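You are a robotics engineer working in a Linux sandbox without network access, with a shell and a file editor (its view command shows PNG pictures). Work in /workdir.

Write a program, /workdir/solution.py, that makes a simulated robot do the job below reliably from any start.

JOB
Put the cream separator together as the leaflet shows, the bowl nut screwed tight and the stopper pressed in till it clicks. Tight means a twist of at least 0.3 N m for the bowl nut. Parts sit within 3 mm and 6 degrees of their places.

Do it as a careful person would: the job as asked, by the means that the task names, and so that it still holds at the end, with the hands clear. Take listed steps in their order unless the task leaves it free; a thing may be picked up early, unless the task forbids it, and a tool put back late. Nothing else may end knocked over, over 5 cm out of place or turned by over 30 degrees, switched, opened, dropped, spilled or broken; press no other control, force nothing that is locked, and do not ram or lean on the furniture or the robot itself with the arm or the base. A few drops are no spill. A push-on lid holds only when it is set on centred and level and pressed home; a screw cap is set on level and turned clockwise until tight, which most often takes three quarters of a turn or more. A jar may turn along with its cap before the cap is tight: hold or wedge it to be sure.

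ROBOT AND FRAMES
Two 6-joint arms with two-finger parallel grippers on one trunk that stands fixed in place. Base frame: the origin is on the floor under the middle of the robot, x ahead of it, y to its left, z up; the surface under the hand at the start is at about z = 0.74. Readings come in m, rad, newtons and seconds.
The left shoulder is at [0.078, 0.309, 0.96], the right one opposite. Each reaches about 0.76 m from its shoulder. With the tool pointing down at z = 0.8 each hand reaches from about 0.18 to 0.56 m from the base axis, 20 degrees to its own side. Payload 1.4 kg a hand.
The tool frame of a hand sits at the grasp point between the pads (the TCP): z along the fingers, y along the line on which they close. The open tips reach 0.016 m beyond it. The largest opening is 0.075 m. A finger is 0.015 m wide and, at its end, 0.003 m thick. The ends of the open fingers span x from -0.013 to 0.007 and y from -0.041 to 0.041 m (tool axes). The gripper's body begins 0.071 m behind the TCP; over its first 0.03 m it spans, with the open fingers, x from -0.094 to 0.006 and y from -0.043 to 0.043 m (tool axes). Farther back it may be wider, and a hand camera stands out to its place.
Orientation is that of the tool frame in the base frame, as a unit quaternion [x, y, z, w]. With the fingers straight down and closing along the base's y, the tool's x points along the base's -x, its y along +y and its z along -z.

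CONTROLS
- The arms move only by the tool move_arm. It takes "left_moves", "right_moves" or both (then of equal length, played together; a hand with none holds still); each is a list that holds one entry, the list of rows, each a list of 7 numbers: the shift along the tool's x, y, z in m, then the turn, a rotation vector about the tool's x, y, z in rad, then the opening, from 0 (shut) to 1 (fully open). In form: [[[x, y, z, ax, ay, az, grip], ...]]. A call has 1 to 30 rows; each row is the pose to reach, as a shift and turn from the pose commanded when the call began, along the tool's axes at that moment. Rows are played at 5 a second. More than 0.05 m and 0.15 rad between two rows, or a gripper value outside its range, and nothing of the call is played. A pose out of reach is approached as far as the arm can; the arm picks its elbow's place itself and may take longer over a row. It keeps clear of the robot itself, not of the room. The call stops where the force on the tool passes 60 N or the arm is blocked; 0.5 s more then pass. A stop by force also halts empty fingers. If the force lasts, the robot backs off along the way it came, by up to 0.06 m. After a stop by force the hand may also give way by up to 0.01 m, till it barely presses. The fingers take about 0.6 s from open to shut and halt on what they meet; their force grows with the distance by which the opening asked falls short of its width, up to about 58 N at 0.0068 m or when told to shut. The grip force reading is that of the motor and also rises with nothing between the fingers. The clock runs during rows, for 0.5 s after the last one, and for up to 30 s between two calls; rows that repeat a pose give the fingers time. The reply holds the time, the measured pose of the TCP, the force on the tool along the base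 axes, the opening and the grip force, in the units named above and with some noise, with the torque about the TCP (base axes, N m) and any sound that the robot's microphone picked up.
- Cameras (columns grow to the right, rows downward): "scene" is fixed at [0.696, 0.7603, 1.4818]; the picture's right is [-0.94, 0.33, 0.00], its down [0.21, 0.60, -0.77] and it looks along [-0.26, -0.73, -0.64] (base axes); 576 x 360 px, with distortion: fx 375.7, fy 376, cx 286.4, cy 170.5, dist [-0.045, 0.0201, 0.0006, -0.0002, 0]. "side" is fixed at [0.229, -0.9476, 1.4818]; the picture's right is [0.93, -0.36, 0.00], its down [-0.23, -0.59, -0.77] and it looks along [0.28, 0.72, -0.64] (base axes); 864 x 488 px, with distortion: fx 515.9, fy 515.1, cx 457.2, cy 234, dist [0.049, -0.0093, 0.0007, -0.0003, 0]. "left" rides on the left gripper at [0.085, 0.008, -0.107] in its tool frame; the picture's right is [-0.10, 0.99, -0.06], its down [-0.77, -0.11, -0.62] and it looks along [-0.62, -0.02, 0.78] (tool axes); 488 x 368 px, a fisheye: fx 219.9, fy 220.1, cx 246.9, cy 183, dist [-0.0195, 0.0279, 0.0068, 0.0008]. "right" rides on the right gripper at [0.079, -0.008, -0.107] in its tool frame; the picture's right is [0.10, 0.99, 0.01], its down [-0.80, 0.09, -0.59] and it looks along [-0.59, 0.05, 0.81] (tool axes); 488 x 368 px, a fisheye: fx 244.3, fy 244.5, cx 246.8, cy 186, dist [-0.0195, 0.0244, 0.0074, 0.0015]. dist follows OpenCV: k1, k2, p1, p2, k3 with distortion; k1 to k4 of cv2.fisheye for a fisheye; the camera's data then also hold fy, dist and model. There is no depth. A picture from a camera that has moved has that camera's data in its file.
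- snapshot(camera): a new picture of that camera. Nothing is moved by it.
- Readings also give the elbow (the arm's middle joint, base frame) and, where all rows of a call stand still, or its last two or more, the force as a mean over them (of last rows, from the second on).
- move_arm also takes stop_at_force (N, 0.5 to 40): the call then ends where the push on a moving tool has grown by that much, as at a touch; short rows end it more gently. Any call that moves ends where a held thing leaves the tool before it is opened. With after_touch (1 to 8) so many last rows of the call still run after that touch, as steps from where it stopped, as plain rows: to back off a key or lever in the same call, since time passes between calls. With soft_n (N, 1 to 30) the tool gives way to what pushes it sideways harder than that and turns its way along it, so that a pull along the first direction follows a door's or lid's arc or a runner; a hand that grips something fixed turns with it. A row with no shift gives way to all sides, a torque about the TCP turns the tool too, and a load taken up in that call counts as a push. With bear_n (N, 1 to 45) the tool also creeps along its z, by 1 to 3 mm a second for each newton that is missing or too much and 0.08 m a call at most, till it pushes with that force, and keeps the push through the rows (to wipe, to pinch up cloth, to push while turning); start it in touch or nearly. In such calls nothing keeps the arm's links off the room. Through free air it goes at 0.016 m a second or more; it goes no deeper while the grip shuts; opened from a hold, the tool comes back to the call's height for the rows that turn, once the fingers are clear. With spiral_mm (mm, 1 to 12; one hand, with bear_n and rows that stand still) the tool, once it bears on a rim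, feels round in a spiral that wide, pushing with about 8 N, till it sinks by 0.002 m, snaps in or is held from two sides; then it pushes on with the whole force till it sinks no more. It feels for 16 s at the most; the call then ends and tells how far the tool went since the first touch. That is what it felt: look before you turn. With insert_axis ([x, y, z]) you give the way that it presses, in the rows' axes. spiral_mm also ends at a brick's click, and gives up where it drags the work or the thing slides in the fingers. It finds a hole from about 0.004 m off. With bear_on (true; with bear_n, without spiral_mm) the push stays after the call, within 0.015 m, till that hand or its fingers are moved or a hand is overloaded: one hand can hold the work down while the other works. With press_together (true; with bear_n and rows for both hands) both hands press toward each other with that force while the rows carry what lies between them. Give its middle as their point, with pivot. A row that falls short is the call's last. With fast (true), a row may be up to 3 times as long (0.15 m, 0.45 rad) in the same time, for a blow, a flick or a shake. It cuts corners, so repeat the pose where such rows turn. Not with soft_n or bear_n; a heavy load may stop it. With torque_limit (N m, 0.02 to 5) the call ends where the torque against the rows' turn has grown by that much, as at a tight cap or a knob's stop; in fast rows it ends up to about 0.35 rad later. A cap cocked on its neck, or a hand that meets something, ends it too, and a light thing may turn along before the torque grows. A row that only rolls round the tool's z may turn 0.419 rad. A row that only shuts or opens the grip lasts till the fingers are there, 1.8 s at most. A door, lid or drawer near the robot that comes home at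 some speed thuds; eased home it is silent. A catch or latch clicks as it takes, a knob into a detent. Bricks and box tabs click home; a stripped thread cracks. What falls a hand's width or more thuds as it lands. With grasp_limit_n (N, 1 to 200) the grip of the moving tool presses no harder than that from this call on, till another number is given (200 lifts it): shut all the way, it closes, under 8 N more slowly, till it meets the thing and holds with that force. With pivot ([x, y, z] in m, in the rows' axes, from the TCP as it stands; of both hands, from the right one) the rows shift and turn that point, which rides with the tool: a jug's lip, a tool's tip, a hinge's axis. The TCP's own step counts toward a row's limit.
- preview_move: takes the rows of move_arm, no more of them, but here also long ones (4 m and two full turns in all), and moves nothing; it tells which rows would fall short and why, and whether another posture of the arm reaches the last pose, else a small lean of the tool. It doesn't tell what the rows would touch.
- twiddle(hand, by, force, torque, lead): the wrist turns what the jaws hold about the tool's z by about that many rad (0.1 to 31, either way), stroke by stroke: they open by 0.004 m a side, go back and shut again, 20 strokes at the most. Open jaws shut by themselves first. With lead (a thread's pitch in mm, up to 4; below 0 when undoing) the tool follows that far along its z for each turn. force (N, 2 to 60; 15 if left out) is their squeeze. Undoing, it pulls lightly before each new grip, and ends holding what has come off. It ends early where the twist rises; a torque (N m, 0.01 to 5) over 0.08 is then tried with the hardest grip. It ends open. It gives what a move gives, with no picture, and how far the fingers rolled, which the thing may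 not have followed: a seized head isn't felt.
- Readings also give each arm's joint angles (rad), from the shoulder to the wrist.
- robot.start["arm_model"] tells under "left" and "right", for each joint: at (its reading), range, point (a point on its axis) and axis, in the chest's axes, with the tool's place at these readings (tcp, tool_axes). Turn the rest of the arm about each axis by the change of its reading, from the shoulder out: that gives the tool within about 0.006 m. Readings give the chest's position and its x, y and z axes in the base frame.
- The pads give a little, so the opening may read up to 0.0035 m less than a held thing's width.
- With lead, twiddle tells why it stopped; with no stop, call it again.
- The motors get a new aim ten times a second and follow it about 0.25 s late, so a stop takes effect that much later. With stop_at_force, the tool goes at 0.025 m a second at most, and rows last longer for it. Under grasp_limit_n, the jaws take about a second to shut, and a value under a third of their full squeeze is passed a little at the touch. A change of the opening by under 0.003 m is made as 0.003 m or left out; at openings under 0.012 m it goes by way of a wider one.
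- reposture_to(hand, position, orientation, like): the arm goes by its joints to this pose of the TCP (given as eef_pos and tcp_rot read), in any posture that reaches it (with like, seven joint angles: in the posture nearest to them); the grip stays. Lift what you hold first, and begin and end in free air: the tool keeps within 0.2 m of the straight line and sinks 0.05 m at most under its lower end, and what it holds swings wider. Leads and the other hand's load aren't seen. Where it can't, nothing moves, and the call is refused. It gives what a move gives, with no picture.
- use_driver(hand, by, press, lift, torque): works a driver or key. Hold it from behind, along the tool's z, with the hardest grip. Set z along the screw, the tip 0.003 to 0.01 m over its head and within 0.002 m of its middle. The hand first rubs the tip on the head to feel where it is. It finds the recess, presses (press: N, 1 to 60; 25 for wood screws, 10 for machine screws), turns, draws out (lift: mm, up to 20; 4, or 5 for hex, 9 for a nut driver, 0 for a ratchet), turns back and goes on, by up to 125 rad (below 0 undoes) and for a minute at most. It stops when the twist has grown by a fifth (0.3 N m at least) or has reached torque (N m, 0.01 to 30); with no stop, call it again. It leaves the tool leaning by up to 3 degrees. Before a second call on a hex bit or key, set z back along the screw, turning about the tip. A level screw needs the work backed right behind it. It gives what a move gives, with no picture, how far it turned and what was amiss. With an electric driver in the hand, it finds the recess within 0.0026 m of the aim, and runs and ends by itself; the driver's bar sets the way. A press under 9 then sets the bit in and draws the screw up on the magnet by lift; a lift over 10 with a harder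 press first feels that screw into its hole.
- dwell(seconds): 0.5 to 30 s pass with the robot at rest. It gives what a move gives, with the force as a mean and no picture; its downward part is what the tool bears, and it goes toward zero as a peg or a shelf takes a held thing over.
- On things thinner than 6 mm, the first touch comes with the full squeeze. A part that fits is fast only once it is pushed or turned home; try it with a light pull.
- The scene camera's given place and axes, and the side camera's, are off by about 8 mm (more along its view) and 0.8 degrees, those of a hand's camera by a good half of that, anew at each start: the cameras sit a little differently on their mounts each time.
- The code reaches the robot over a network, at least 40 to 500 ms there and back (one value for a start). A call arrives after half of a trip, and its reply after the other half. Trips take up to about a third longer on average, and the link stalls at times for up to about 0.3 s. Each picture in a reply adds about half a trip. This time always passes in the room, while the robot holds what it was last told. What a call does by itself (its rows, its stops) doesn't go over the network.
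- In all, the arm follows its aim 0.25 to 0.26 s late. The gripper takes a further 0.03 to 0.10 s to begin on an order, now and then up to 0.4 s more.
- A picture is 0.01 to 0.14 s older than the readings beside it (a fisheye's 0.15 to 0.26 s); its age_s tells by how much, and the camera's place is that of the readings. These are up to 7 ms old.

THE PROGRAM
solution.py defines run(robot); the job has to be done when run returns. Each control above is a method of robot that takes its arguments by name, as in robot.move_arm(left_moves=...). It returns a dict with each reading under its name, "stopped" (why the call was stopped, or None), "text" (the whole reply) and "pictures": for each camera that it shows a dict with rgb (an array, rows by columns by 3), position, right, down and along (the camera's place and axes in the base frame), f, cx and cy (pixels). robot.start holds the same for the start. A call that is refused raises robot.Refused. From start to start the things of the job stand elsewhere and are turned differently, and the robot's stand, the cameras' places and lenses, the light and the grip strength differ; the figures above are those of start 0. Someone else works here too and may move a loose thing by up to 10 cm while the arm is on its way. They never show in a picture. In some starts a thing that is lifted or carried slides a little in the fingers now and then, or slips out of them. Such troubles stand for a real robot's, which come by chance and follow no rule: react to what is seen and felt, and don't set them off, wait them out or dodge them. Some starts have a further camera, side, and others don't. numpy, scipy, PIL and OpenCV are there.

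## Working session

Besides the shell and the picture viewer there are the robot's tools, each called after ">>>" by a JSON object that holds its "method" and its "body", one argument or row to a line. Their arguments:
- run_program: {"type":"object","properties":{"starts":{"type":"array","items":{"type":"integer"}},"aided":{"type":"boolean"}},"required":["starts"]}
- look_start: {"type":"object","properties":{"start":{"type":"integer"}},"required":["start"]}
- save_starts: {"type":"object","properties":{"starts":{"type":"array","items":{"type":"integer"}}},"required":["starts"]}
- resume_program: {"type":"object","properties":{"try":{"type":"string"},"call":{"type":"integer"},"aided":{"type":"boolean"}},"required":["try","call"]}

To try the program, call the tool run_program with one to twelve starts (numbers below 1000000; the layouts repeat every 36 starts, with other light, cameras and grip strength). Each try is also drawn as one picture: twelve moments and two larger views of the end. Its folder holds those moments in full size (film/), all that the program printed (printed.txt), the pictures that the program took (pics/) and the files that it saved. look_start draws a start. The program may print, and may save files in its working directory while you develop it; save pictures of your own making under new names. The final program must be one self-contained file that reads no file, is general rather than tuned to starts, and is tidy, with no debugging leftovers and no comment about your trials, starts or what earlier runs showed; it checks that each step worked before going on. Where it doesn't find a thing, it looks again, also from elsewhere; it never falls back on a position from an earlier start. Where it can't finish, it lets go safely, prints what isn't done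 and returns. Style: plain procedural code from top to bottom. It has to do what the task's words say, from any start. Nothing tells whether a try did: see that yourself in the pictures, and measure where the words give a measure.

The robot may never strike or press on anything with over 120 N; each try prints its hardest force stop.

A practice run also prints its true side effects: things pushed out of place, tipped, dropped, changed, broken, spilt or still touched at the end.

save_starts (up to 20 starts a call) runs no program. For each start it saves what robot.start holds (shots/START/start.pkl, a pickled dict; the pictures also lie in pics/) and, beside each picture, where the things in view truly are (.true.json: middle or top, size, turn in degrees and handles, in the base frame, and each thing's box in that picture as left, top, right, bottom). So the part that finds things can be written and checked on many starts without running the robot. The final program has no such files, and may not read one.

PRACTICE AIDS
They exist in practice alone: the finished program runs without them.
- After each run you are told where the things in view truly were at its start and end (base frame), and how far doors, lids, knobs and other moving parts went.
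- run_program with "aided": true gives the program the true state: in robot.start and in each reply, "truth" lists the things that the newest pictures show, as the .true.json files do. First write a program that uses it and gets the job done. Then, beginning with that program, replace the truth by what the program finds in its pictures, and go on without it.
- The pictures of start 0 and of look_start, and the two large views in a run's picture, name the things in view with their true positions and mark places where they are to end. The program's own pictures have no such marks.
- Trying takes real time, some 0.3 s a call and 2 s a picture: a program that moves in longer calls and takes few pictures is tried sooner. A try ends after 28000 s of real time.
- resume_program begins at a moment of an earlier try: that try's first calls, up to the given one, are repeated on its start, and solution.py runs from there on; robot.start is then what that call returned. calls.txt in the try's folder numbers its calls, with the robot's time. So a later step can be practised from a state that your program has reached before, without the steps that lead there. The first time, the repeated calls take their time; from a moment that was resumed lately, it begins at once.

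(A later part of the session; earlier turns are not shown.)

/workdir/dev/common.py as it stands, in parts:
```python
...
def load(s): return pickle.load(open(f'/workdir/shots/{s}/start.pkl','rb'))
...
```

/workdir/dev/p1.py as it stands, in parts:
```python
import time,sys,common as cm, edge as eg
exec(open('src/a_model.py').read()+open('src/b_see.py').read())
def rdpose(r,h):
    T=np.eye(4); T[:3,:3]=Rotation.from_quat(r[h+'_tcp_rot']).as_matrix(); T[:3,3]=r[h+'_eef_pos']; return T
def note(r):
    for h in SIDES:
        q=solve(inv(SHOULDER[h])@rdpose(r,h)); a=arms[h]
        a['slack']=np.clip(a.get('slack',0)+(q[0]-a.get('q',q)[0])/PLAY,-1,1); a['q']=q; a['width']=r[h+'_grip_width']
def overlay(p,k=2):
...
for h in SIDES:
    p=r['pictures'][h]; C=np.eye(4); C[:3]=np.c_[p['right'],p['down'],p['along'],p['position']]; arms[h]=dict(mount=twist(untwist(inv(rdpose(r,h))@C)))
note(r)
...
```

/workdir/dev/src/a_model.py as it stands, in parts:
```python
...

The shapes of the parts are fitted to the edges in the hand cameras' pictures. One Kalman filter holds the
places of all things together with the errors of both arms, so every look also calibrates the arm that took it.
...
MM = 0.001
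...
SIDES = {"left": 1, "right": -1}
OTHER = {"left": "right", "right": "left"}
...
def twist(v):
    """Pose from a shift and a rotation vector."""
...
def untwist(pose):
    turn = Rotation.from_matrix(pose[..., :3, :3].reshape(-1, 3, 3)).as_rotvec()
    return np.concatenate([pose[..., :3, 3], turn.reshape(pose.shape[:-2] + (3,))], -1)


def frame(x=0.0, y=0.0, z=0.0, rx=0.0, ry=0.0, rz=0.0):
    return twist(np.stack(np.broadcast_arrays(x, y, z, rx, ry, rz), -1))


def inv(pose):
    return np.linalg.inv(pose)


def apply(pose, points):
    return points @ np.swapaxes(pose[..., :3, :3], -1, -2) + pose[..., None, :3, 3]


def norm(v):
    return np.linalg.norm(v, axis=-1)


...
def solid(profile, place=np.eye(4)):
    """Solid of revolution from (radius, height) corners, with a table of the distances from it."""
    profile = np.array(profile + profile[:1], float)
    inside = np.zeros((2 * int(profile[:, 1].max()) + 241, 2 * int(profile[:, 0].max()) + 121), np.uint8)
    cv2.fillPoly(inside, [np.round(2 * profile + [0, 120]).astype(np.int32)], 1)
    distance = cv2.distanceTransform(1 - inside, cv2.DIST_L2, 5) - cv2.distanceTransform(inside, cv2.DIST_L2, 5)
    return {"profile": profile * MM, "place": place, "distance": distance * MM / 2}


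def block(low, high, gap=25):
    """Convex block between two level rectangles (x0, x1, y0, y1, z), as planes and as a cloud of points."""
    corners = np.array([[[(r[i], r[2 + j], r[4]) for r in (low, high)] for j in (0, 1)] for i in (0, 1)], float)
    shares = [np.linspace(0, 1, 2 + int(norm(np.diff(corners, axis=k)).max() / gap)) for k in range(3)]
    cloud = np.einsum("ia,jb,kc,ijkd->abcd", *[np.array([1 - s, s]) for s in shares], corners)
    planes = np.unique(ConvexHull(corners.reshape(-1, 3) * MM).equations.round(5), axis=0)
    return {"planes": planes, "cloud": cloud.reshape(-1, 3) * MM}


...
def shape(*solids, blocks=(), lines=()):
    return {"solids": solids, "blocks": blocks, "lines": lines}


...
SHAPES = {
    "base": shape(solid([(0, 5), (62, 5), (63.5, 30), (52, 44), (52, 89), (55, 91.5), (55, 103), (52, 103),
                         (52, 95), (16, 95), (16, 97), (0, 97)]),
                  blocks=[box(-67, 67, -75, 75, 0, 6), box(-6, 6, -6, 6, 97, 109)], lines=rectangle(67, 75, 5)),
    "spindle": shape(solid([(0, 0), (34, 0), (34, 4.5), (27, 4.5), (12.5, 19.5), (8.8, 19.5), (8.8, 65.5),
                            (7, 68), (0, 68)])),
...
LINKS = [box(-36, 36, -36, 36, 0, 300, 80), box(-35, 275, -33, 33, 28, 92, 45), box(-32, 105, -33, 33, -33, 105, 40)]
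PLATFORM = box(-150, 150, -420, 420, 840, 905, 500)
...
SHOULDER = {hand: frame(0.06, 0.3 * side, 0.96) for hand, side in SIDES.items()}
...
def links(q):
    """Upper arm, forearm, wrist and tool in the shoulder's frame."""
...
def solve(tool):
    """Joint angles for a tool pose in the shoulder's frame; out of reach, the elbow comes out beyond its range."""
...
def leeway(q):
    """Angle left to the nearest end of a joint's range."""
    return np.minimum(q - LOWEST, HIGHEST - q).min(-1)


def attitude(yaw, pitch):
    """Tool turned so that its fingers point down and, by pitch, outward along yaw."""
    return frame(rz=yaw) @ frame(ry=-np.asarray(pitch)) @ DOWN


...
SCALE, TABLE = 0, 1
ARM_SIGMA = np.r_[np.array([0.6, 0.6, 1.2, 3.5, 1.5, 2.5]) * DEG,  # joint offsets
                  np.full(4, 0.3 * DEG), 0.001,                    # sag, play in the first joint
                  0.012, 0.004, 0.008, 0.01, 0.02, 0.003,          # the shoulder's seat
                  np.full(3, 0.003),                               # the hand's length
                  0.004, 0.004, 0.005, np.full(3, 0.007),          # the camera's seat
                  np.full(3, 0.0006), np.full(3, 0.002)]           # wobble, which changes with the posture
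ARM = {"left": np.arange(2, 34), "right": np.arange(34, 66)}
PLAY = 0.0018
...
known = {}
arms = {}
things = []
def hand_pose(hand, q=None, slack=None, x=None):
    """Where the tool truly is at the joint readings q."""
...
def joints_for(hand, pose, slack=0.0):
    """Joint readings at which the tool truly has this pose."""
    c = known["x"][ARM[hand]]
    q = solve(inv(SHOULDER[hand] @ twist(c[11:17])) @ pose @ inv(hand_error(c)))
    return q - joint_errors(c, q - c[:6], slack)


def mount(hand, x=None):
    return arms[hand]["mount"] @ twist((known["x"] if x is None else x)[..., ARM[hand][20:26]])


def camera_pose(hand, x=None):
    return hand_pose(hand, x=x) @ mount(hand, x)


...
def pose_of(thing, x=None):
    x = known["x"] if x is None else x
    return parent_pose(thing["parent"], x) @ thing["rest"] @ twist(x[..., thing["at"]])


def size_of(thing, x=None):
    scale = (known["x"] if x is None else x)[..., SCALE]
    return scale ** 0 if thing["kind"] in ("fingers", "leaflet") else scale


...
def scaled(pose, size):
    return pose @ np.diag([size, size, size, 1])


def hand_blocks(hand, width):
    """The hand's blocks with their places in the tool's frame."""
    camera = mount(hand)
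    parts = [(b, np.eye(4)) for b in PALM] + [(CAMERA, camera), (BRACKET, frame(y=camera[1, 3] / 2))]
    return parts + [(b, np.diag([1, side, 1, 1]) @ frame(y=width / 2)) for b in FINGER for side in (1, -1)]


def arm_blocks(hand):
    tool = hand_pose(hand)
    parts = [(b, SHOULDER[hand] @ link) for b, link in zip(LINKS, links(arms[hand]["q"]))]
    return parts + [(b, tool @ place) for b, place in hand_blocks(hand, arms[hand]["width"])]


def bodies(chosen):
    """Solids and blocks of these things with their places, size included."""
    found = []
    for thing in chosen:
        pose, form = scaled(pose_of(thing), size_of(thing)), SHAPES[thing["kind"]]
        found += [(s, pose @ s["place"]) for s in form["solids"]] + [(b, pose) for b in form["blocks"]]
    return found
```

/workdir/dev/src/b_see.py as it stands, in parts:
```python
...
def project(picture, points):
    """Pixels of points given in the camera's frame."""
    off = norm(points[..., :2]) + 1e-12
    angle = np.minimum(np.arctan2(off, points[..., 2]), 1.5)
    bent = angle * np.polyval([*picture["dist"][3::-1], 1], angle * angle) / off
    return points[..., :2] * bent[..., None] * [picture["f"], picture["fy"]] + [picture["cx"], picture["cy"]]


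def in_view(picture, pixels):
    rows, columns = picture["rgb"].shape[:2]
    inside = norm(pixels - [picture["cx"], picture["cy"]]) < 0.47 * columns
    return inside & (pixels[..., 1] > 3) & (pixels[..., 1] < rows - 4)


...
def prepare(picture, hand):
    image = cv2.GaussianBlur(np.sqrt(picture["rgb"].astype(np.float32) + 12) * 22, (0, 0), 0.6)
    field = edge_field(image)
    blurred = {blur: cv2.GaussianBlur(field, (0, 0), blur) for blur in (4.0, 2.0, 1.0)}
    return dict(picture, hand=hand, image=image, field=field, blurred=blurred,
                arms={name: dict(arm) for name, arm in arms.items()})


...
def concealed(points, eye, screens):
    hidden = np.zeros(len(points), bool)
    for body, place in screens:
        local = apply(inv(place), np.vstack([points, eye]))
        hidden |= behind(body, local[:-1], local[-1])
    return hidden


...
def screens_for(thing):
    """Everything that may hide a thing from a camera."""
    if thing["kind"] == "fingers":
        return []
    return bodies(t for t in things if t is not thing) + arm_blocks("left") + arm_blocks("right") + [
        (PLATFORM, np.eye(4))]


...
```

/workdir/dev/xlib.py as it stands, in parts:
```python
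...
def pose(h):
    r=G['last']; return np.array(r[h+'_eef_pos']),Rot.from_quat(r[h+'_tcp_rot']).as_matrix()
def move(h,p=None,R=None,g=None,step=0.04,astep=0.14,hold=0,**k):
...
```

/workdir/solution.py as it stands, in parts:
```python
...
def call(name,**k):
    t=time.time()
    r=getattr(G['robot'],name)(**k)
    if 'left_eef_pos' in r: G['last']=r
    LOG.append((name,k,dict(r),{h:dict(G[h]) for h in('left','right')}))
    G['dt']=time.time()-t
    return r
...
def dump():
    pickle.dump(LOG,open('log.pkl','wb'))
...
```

View /workdir/pics/a.png

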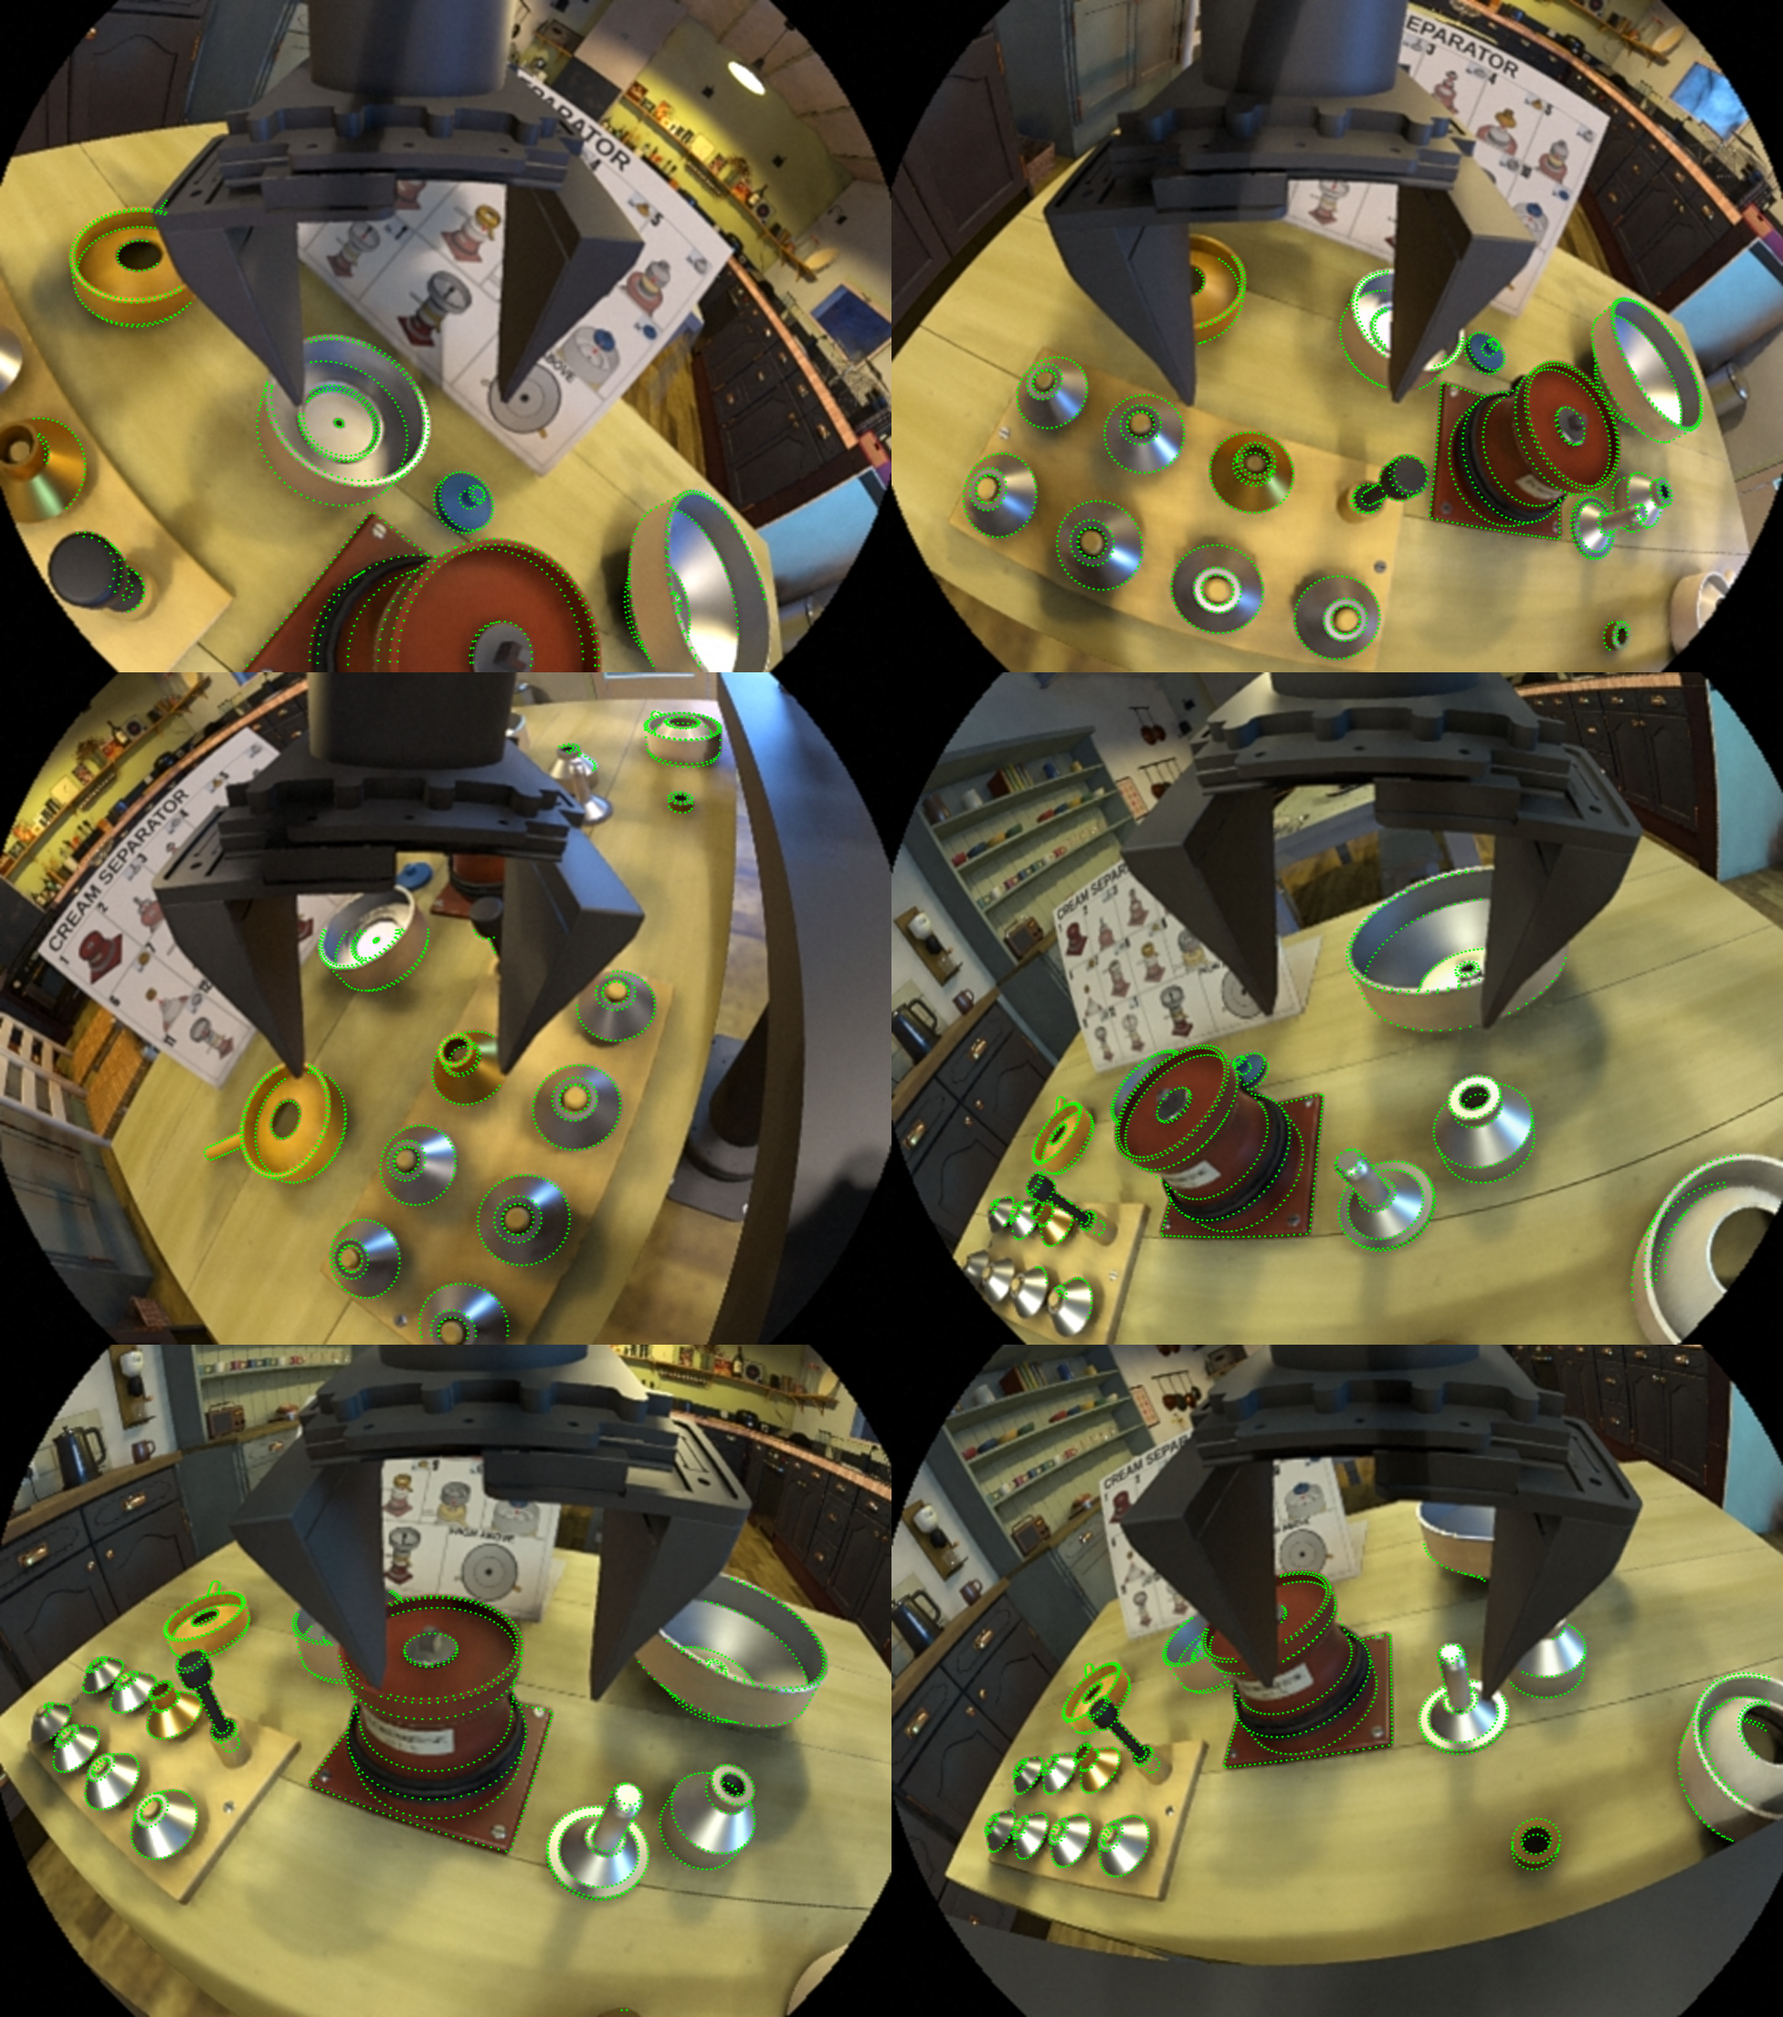

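```bash
cd /workdir/dev/src; cat > c_move.py <<'E'


# ---------------------------------------------------------------- moving

OPEN = 0.075
LAG = np.array([2.0, 3.4, 2.4, 1.3, 1.6, 1.7]) * 1e-3


class Trouble(Exception):
    """A step did not work."""


def read_pose(reply, hand):
    return twist(np.r_[reply[hand + "_eef_pos"], Rotation.from_quat(reply[hand + "_tcp_rot"]).as_rotvec()])


def note(hand, reply):
    """Takes over the readings of an arm that has moved."""
    arm, q = arms[hand], solve(inv(SHOULDER[hand]) @ read_pose(reply, hand))
    wobble, kept = ARM[hand][26:], np.exp(-0.015 - norm(q - arm["q"]))
    known["x"][wobble] *= kept
    known["P"][wobble, :] *= kept
    known["P"][:, wobble] *= kept
    known["P"][wobble, wobble] += (1 - kept ** 2) * ARM_SIGMA[26:] ** 2
    arm.update(slack=np.clip(arm["slack"] + (q[0] - arm["q"][0]) / PLAY, -1, 1), q=q,
               width=reply[hand + "_grip_width"])


def play(hand, path, width=None, hold=1, **options):
    """Runs through joint poses, one a row, aiming ahead of each joint by what its friction makes it lag."""
    arm = arms[hand]
    arm["order"] = arm["order"] if width is None else float(np.clip(width / OPEN, 0, 1))
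    for first in range(0, len(path), 30 - hold):
        piece = np.array(path[first:first + 30 - hold])
        steps = np.diff(np.vstack([arm["q"], piece]), axis=0)
        aims, run_up, slack = [arm["q"] + arm["lag"]], np.zeros(6), arm["slack"]
        for q, step in zip(piece, steps):
            run_up = np.clip(run_up + step, -0.0008, 0.0008)
            arm["lag"] = np.where(abs(run_up) > 0.0007, LAG * np.sign(run_up), arm["lag"])
            slack = np.clip(slack + step[0] / PLAY, -1, 1)
            aims.append(q + arm["lag"])
        tools = links(np.array(aims + aims[-1:] * hold))[-1]
        rows = [[*map(float, row), arm["order"]] for row in untwist(inv(tools[0]) @ tools[1:]).round(6)]
        reply = known["robot"].move_arm(**{hand + "_moves": [rows]}, **options)
        note(hand, reply)
        if reply["stopped"]:
            break
        if abs(steps[:, 0]).sum() > 0.03:
            arm["slack"] = slack
    return reply


def paced(path, speed=1.0):
    """Rows along a dense joint path, easing in and out."""
    tools = links(path)[-1]
    steps = untwist(inv(tools[:-1]) @ tools[1:])
    way = np.r_[0, np.cumsum(np.maximum(norm(steps[:, :3]) / 0.04, norm(steps[:, 3:]) / 0.125) / speed + 1e-9)]
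    for count in itertools.count(1):
        rates = np.minimum(1, np.minimum(0.4 * np.arange(1, count + 1), 0.12 * np.arange(count, 0, -1) ** 2))
        if rates.sum() >= way[-1]:
            marks = np.cumsum(rates) / rates.sum() * way[-1]
            return np.stack([np.interp(marks, way, joint) for joint in path.T], -1)


def line_to(hand, pose):
    """Dense joint path that takes the tool straight to a pose."""
    arm, here = arms[hand], hand_pose(hand)
    shares = np.linspace(0, 1, 25)[:, None]
    return follow(hand, here @ twist(shares * untwist(inv(here) @ pose)))


def follow(hand, poses):
    """Joint path through poses that begin where the tool is, taking up the first joint's play."""
    arm = arms[hand]
    path = joints_for(hand, poses, arm["slack"])
    if leeway(path[-1]) < -0.012:
        raise Trouble("a pose is out of reach")
    swing = path[-1, 0] - path[0, 0]
    if abs(swing) > 0.0006:
        path[1:, 0] += (PLAY + known["x"][ARM[hand][10]]) * (np.sign(swing) - arm["slack"])
    return path


def glide(hand, pose, width=None, speed=0.5, **options):
    return play(hand, paced(line_to(hand, pose), speed), width, **options)


def settle(hand, pose, within=0.0006):
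    for _ in range(3):
        miss = untwist(inv(hand_pose(hand)) @ pose)
        if norm(miss[:3]) + 0.05 * norm(miss[3:]) < within:
            break
        glide(hand, pose)


def set_fingers(hand, width, **options):
    return play(hand, [arms[hand]["q"]], width, **options)


def held_by(hand):
    return next((thing for thing in things if thing["parent"] == hand), None)


def cloud_of(kind):
    points = []
    for body in SHAPES[kind]["solids"]:
        corners = body["profile"]
        for r, z in np.vstack([corners[1:], (corners[1:] + corners[:-1]) / 2]):
            if r > 0.6 * corners[:, 0].max() or z in (0, corners[:, 1].max()):
                angle = np.linspace(0, 2 * np.pi, 4 + int(r / 0.004), endpoint=False)
                points.append(apply(body["place"], np.c_[r * np.cos(angle), r * np.sin(angle), z + 0 * angle]))
    return np.vstack(points)


def distances(points, obstacles, table=True):
    """For each row of points, the least distance from the obstacles, up to 5 cm."""
    flat = points.reshape(-1, 3).astype(np.float32)
    least = np.minimum(flat[:, 2] - known["x"][TABLE] * table, 0.05)
    columns = flat.T.copy()
    for body, place in obstacles:
        corners = apply(place, body["corners"])
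        near = np.arange(len(flat))
        for axis in (2, 1, 0):
            values = columns[axis, near] if axis < 2 else columns[axis]
            near = near[(values > corners[:, axis].min() - 0.05) & (values < corners[:, axis].max() + 0.05)]
        local = apply(inv(place), flat[near])
        if "planes" in body:
            gap = (local @ body["planes"][:, :3].T + body["planes"][:, 3]).max(1)
        else:
            cell = np.c_[local[:, 2] + 0.06, norm(local[:, :2])] * 2000 + 0.5
            gap = body["distance"][tuple(np.clip(cell.astype(int), 0, np.array(body["distance"].shape) - 1).T)]
        least[near] = np.minimum(least[near], gap)
    return least.reshape(points.shape[:-1]).min(-1, initial=0.05)


def surroundings(hand, without=()):
    chosen = [t for t in things if t["parent"] != hand and not any(t is other for other in without)]
    return bodies(chosen) + arm_blocks(OTHER[hand]) + [(PLATFORM, np.eye(4))]


def cloud_of_blocks(blocks):
    return np.vstack([apply(place, b["cloud"]) for b, place in blocks])


def room(hand, q):
    """Clearance of the arm, and of what it holds, at each of these joint poses."""
    cloud, held = cloud_of_blocks(hand_blocks(hand, arms[hand]["width"])), held_by(hand)
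    if held:
        grip = inv(hand_pose(hand)) @ scaled(pose_of(held), size_of(held))
        cloud = np.vstack([cloud, apply(grip, cloud_of(held["kind"]))])
    points = [apply(SHOULDER[hand] @ link, b["cloud"]) for b, link in zip(LINKS[1:], links(q)[1:])]
    return distances(np.hstack(points + [apply(hand_pose(hand, q), cloud)]), surroundings(hand))


def between(a, b):
    return np.linspace(a, b, 3 + int(norm((b - a) * [1, 1, 1, 0.6, 0.5, 0.4]) / 0.04))


def route(hand, goal):
    """Joint path to the goal that keeps clear of everything, or None."""
    ends = np.array([arms[hand]["q"], goal])
    end_poses, end_room = hand_pose(hand, ends), room(hand, ends)
    rng = np.random.default_rng(0)
    share = np.r_[np.repeat([0, 1], 4), np.clip(rng.uniform(-0.3, 1.3, 150), 0, 1)][:, None]
    shift = rng.normal([-0.02, 0, 0.07], [0.06, 0.06, 0.06], (len(share), 3))
    shift[:8] = [(0, 0, z) for z in (0.025, 0.05, 0.09, 0.14)] * 2
    raised = frame(*shift.T) @ hand_pose(hand, ends[0] + share * (ends[1] - ends[0]))
    nodes = joints_for(hand, np.vstack([raised, raised @ frame(ry=-0.35)]))
    nodes = nodes[leeway(nodes) > 0][:120]
    nodes = np.vstack([ends, nodes[room(hand, nodes) > 0.02]])
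    cost = norm((nodes[:, None] - nodes) * [1, 1, 1, 0.5, 0.4, 0.3]) + 0.05
    checked = {}
    for _ in range(250):
        total = cost[0][:, None] + cost + cost[1]
        first, second = np.unravel_index(total.argmin(), total.shape)
        if not np.isfinite(total[first, second]):
            break
        legs = [leg for leg in ((0, first), (first, second), (second, 1)) if leg[0] != leg[1]]
        for a, b in legs:
            if (a, b) not in checked:
                path = between(nodes[a], nodes[b])
                away = norm(hand_pose(hand, path)[:, None, :3, 3] - end_poses[:, :3, 3])
                if (room(hand, path) < np.minimum(0.022, (end_room - 0.003 + 0.15 * away).min(1))).any():
                    cost[a, b] = cost[b, a] = np.inf
                    break
                checked[a, b] = path
        else:
            return np.vstack([checked[leg] for leg in legs])
    return None


def travel(hand, goal, width=None):
    path = route(hand, goal)
    if path is None and park(OTHER[hand]):
        path = route(hand, goal)
    if path is None:
        raise Trouble("no clear way for the %s arm" % hand)
    return play(hand, paced(path, 0.8 if held_by(hand) else 1.0), width)


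def rest_joints(hand):
    return solve(frame(0.24, 0.08 * SIDES[hand], 0.06) @ attitude(0.3 * SIDES[hand], 0.3))


def park(hand):
    """Takes an arm out to its side; tells whether it had to move."""
    path = route(hand, rest_joints(hand)) if norm(arms[hand]["q"] - rest_joints(hand)) > 0.1 else None
    if path is not None:
        play(hand, paced(path))
    return path is not None


def begin(robot):
    things.clear()
    known.update(robot=robot, x=np.r_[1, 0.74, np.zeros(64)], P=np.diag(np.r_[0.05, 0.008, ARM_SIGMA, ARM_SIGMA] ** 2))
    for hand in SIDES:
        picture, tool, camera = robot.start["pictures"][hand], read_pose(robot.start, hand), np.eye(4)
        camera[:3] = np.c_[picture["right"], picture["down"], picture["along"], picture["position"]]
        arms[hand] = {"q": solve(inv(SHOULDER[hand]) @ tool), "slack": 0.0, "lag": np.zeros(6), "order": 1.0,
                      "width": robot.start[hand + "_grip_width"], "mount": twist(untwist(inv(tool) @ camera))}


def photograph(hand):
    return prepare(known["robot"].snapshot(camera=hand)["pictures"][hand], hand)


SURVEY = [(0.30, 0.25, 1.00, 0.1, 0.05), (0.30, 0.30, 0.98, -1.3, 0.0), (0.34, 0.00, 1.00, -0.1, 0.6),
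          (0.40, 0.10, 1.04, -0.6, 0.5), (0.53, 0.10, 1.02, -0.3, 0.5), (0.47, 0.19, 1.00, -1.1, 0.4),
          (0.54, 0.34, 1.01, 0.0, 0.38), (0.36, 0.42, 1.00, 0.7, 0.15)]
E
python - <<'E'
s=open('a_model.py').read()
s=s.replace('''    return {"profile": profile * MM, "place": place, "distance": distance * MM / 2}''','''    radius, height = profile.max(0) * MM
    corners = np.array(list(itertools.product((-radius, radius), (-radius, radius), (0, height))))
    return {"profile": profile * MM, "place": place, "distance": distance * MM / 2, "corners": corners}''')
s=s.replace('''    return {"planes": planes, "cloud": cloud.reshape(-1, 3) * MM}''','''    return {"planes": planes, "cloud": cloud.reshape(-1, 3) * MM, "corners": corners.reshape(-1, 3) * MM}''')
open('a_model.py','w').write(s)
E
cd ..; cat > p2.py <<'E'
import time,sys,common as cm, edge as eg, types
exec(''.join(open('src/'+f).read() for f in('a_model.py','b_see.py','c_move.py')))
begin(types.SimpleNamespace(start=cm.load(3)))
X,Y=np.meshgrid(np.arange(.8,.17,-.04),np.arange(.64,-.3,-.04),indexing='ij'); P=np.c_[X.ravel(),Y.ravel(),X.ravel()*0+.75]; n=0
h='left'; pic=cm.load(3)['pictures'][h]; arms['right']['q']=rest_joints('right'); print(leeway(rest_joints(h)),len(cloud_of_blocks(hand_blocks(h,.07))),[len(cloud_of(k)) for k in('hopper','milk spout','disc')])
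for x,y,z,a,b in SURVEY:
    q=joints_for(h,frame(x,y,z)@attitude(a,b)); t=time.time(); r=route(h,q); arms[h]['q']=q; c=camera_pose(h); print(q,leeway(q),room(h,q[None]),len(paced(r)),time.time()-t)
    n=n+(in_view(pic,project(pic,apply(inv(c),P)))&~concealed(P,c[:3,3],screens_for({'kind':''}))&(norm(P-c[:3,3])<.52))
print(n.reshape(X.shape))
# platform extent
for run,s in((5,3),(6,1),(6,3),(6,4)):
  L=cm.log(run,s)
  for e in L:
    if "robot's body" in e[2].get('text',''):
        h='left' if 'left_moves' in e[1] else 'right'; c=e[3][h]; T=np.eye(4); T[:3,:3]=c['R']; T[:3,3]=c['p']
        if e[0]=='preview_move':
            W=T@twist(np.array(e[1][h+'_moves'][0])[:,:6]); print(e[2]['text'][:160],distances(apply(W,cloud_of_blocks(hand_blocks(h,.075))),[(PLATFORM,np.eye(4))]))
E
python p2.py
```

```text
0.3205122804317393 571 [276, 430, 56]
[-0.167   0.0159  1.7227  1.3548  0.0132  0.2667] 0.16523592152981492 [0.05] 5 0.021136045455932617
[-0.1668 -0.0641  1.8876  1.3181 -0.     -1.1332] 0.2018954729920246 [0.05] 14 0.01931595802307129
[-0.9229  0.2524  1.5048  0.9489  0.4268  0.7271] 0.5710775195663489 [0.05] 14 0.02075815200805664
[-0.5238  0.1962  1.4027  1.0439 -0.0365 -0.0669] 0.47610835177127253 [0.05] 7 0.01869964599609375
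[-0.4113  0.7733  0.6163  1.2546  0.0533  0.0977] 0.11629764021797973 [0.05] 6 0.01805400848388672
[-0.218   0.4793  1.1421  1.2576 -0.3053 -0.8413] 0.2623717584226921 [0.05] 9 0.01904773712158203
[ 0.0869  0.7542  0.6616  1.3471 -0.0322 -0.0807] 0.1616497974330473 [0.05] 12 0.01936030387878418
[0.3977 0.2274 1.4761 1.2948 0.0445 0.2991] 0.2252380445039488 [0.05] 9 0.019682884216308594
[[0 0 0 0 1 1 1 1 1 2 3 3 2 1 1 1 0 0 0 0 0 0 0 0]
 [0 0 1 1 1 1 1 1 2 3 3 3 3 3 2 1 1 1 0 0 0 0 0 0]
 [0 1 1 1 1 1 2 2 2 3 3 3 3 3 3 2 1 1 1 1 0 0 0 0]
 [1 1 1 1 1 1 1 2 2 3 4 4 4 4 4 3 2 1 1 1 1 0 0 0]
 [1 1 1 2 1 1 3 3 5 6 6 5 4 4 5 5 4 3 1 1 1 0 0 0]
 [1 1 2 2 2 1 3 3 3 6 6 7 7 5 5 5 5 4 3 2 2 1 0 0]
 [1 2 2 2 2 2 3 4 4 5 7 7 7 6 5 5 5 4 4 3 2 2 2 0]
 [1 1 1 2 2 3 3 4 5 5 6 7 7 5 6 6 5 5 4 3 2 2 2 1]
 [1 1 1 2 2 3 2 3 3 4 4 5 6 5 5 6 4 4 4 3 3 2 2 1]
 [0 1 1 2 2 3 3 3 3 3 4 4 4 5 5 5 4 4 4 3 3 2 2 1]
 [1 1 2 2 2 3 3 3 3 3 3 4 4 4 4 5 5 4 4 2 2 2 1 1]
 [1 2 2 2 2 2 3 3 3 3 2 2 3 3 3 3 4 3 4 2 2 2 1 1]
 [1 2 2 2 2 2 3 3 2 2 2 2 3 3 3 3 3 3 3 2 2 2 1 1]
 [1 2 2 2 2 2 3 2 2 2 2 2 3 3 3 3 3 2 3 2 1 1 0 0]
 [1 1 2 2 2 2 2 2 2 2 2 2 2 3 2 2 2 2 2 2 1 1 0 0]
 [1 1 1 1 2 1 2 2 2 2 2 2 2 2 2 2 2 2 1 0 1 1 0 0]]
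right hand would fall short: row 6 (row 6: the arm would meet the robot's body; short by 0.006 m and 0.017 rad; no clear posture reaches the last pose from here [0.05   0.05   0.05   0.05   0.05   0.0405]
right hand would fall short: row 5, 6 (row 5: the arm would meet the robot's body; short by 0.011 m and 0.035 rad; no clear posture reaches the last pose from h [0.05   0.05   0.05   0.05   0.05   0.0337]
right hand would fall short: row 4, 5, 6 (row 4: the arm would meet the robot's body; short by 0.007 m and 0.122 rad; no clear posture reaches the last pose fro [0.0405 0.0358 0.0332 0.0312 0.0288 0.0264]
```

```bash
cd /workdir/dev; df -h /workdir | tail -1; du -sh ../runs ../shots; cat > build.sh <<'E'
#!/bin/bash
# build.sh [tail files]
cd /workdir/dev; cat src/[a-z]_*.py "$@" > /workdir/solution.py; python -m py_compile /workdir/solution.py && wc -l /workdir/solution.py
E
chmod +x build.sh
cat > tlog.py <<'E'


import pickle, time, traceback, copy
np.set_printoptions(precision=4,suppress=True,linewidth=200)
LOG=[]; OUT=[]
def say(*a): OUT.append('%d '%len(LOG)+' '.join(str(x) for x in a))
class Wrap:
    def __init__(s,r): s.r=r; s.start=r.start; s.Refused=r.Refused; LOG.append(('start',{},r.start,None))
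    def __getattr__(s,n):
        def f(**k):
            st=copy.deepcopy((known['x'],arms,things))
            r=getattr(s.r,n)(**k); q=dict(r); q['pictures']={c:{a:b for a,b in p.items() if a!='rgb'} for c,p in r.get('pictures',{}).items()}
            LOG.append((n,k,q,st)); return r
        return f
def logged(main):
    def run(robot):
        t=time.time()
        try: main(Wrap(robot))
        except Exception: say(traceback.format_exc()); print(traceback.format_exc()[-400:])
        say('real',time.time()-t,'cpu',time.process_time())
        pickle.dump(LOG,open('log.pkl','wb')); open('out.txt','w').write('\n'.join(OUT)+'\n')
    return run
E
cat > x5.py <<'E'
def main(robot):
    begin(robot)
    for h,s in SIDES.items():
        p=hand_pose(h)
        if p[2,3]<0.99: glide(h,frame(z=0.99-p[2,3])@p,speed=1)
    for h,s in SIDES.items():
        park(OTHER[h])
        for x,y,z,a,b in SURVEY:
            q=joints_for(h,frame(x,s*y,z)@attitude(s*a,b)); r=travel(h,q); say(h,((arms[h]['q']-q)*1e3).round(1),r['stopped'],r['clock']); robot.snapshot(camera=h)
    try: say(open('/workdir/dev/build.sh').read()[:20])
    except Exception as e: say(e)
    if abs(robot.start['left_eef_pos'][1]-0.1749)<1e-3:
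        h='right'; T=hand_pose(h)
        for y in(-.1,-.2,-.3,-.4,-.46,-.52):
          for z in(.76,.8,.86):
            for yaw,pit in((0,0),(0,.35),(1.2,0),(-1.2,0)):
                lo,hi=0.12,0.36
                for _ in range(6):
                    x=(lo+hi)/2; G=frame(x,y,z)@attitude(yaw,pit)
                    t=robot.preview_move(right_moves=[[[*map(float,untwist(inv(T)@g)),1.] for g in(frame(.36-x)@G,G)]])['text']
                    if 'fall short' in t: lo=x; why=t[t.find('('):][:50]
                    else: hi=x
                G=frame(hi,y,z)@attitude(yaw,pit); say(y,z,yaw,pit,round(hi,3),room(h,joints_for(h,G)[None]),(G@mount(h))[:3,3],why)
run=logged(main)
E
./build.sh tlog.py x5.py
```

```text
/dev/vda        252G  2.4G   79G   3% /
545M	../runs
156M	../shots
808 /workdir/solution.py
```

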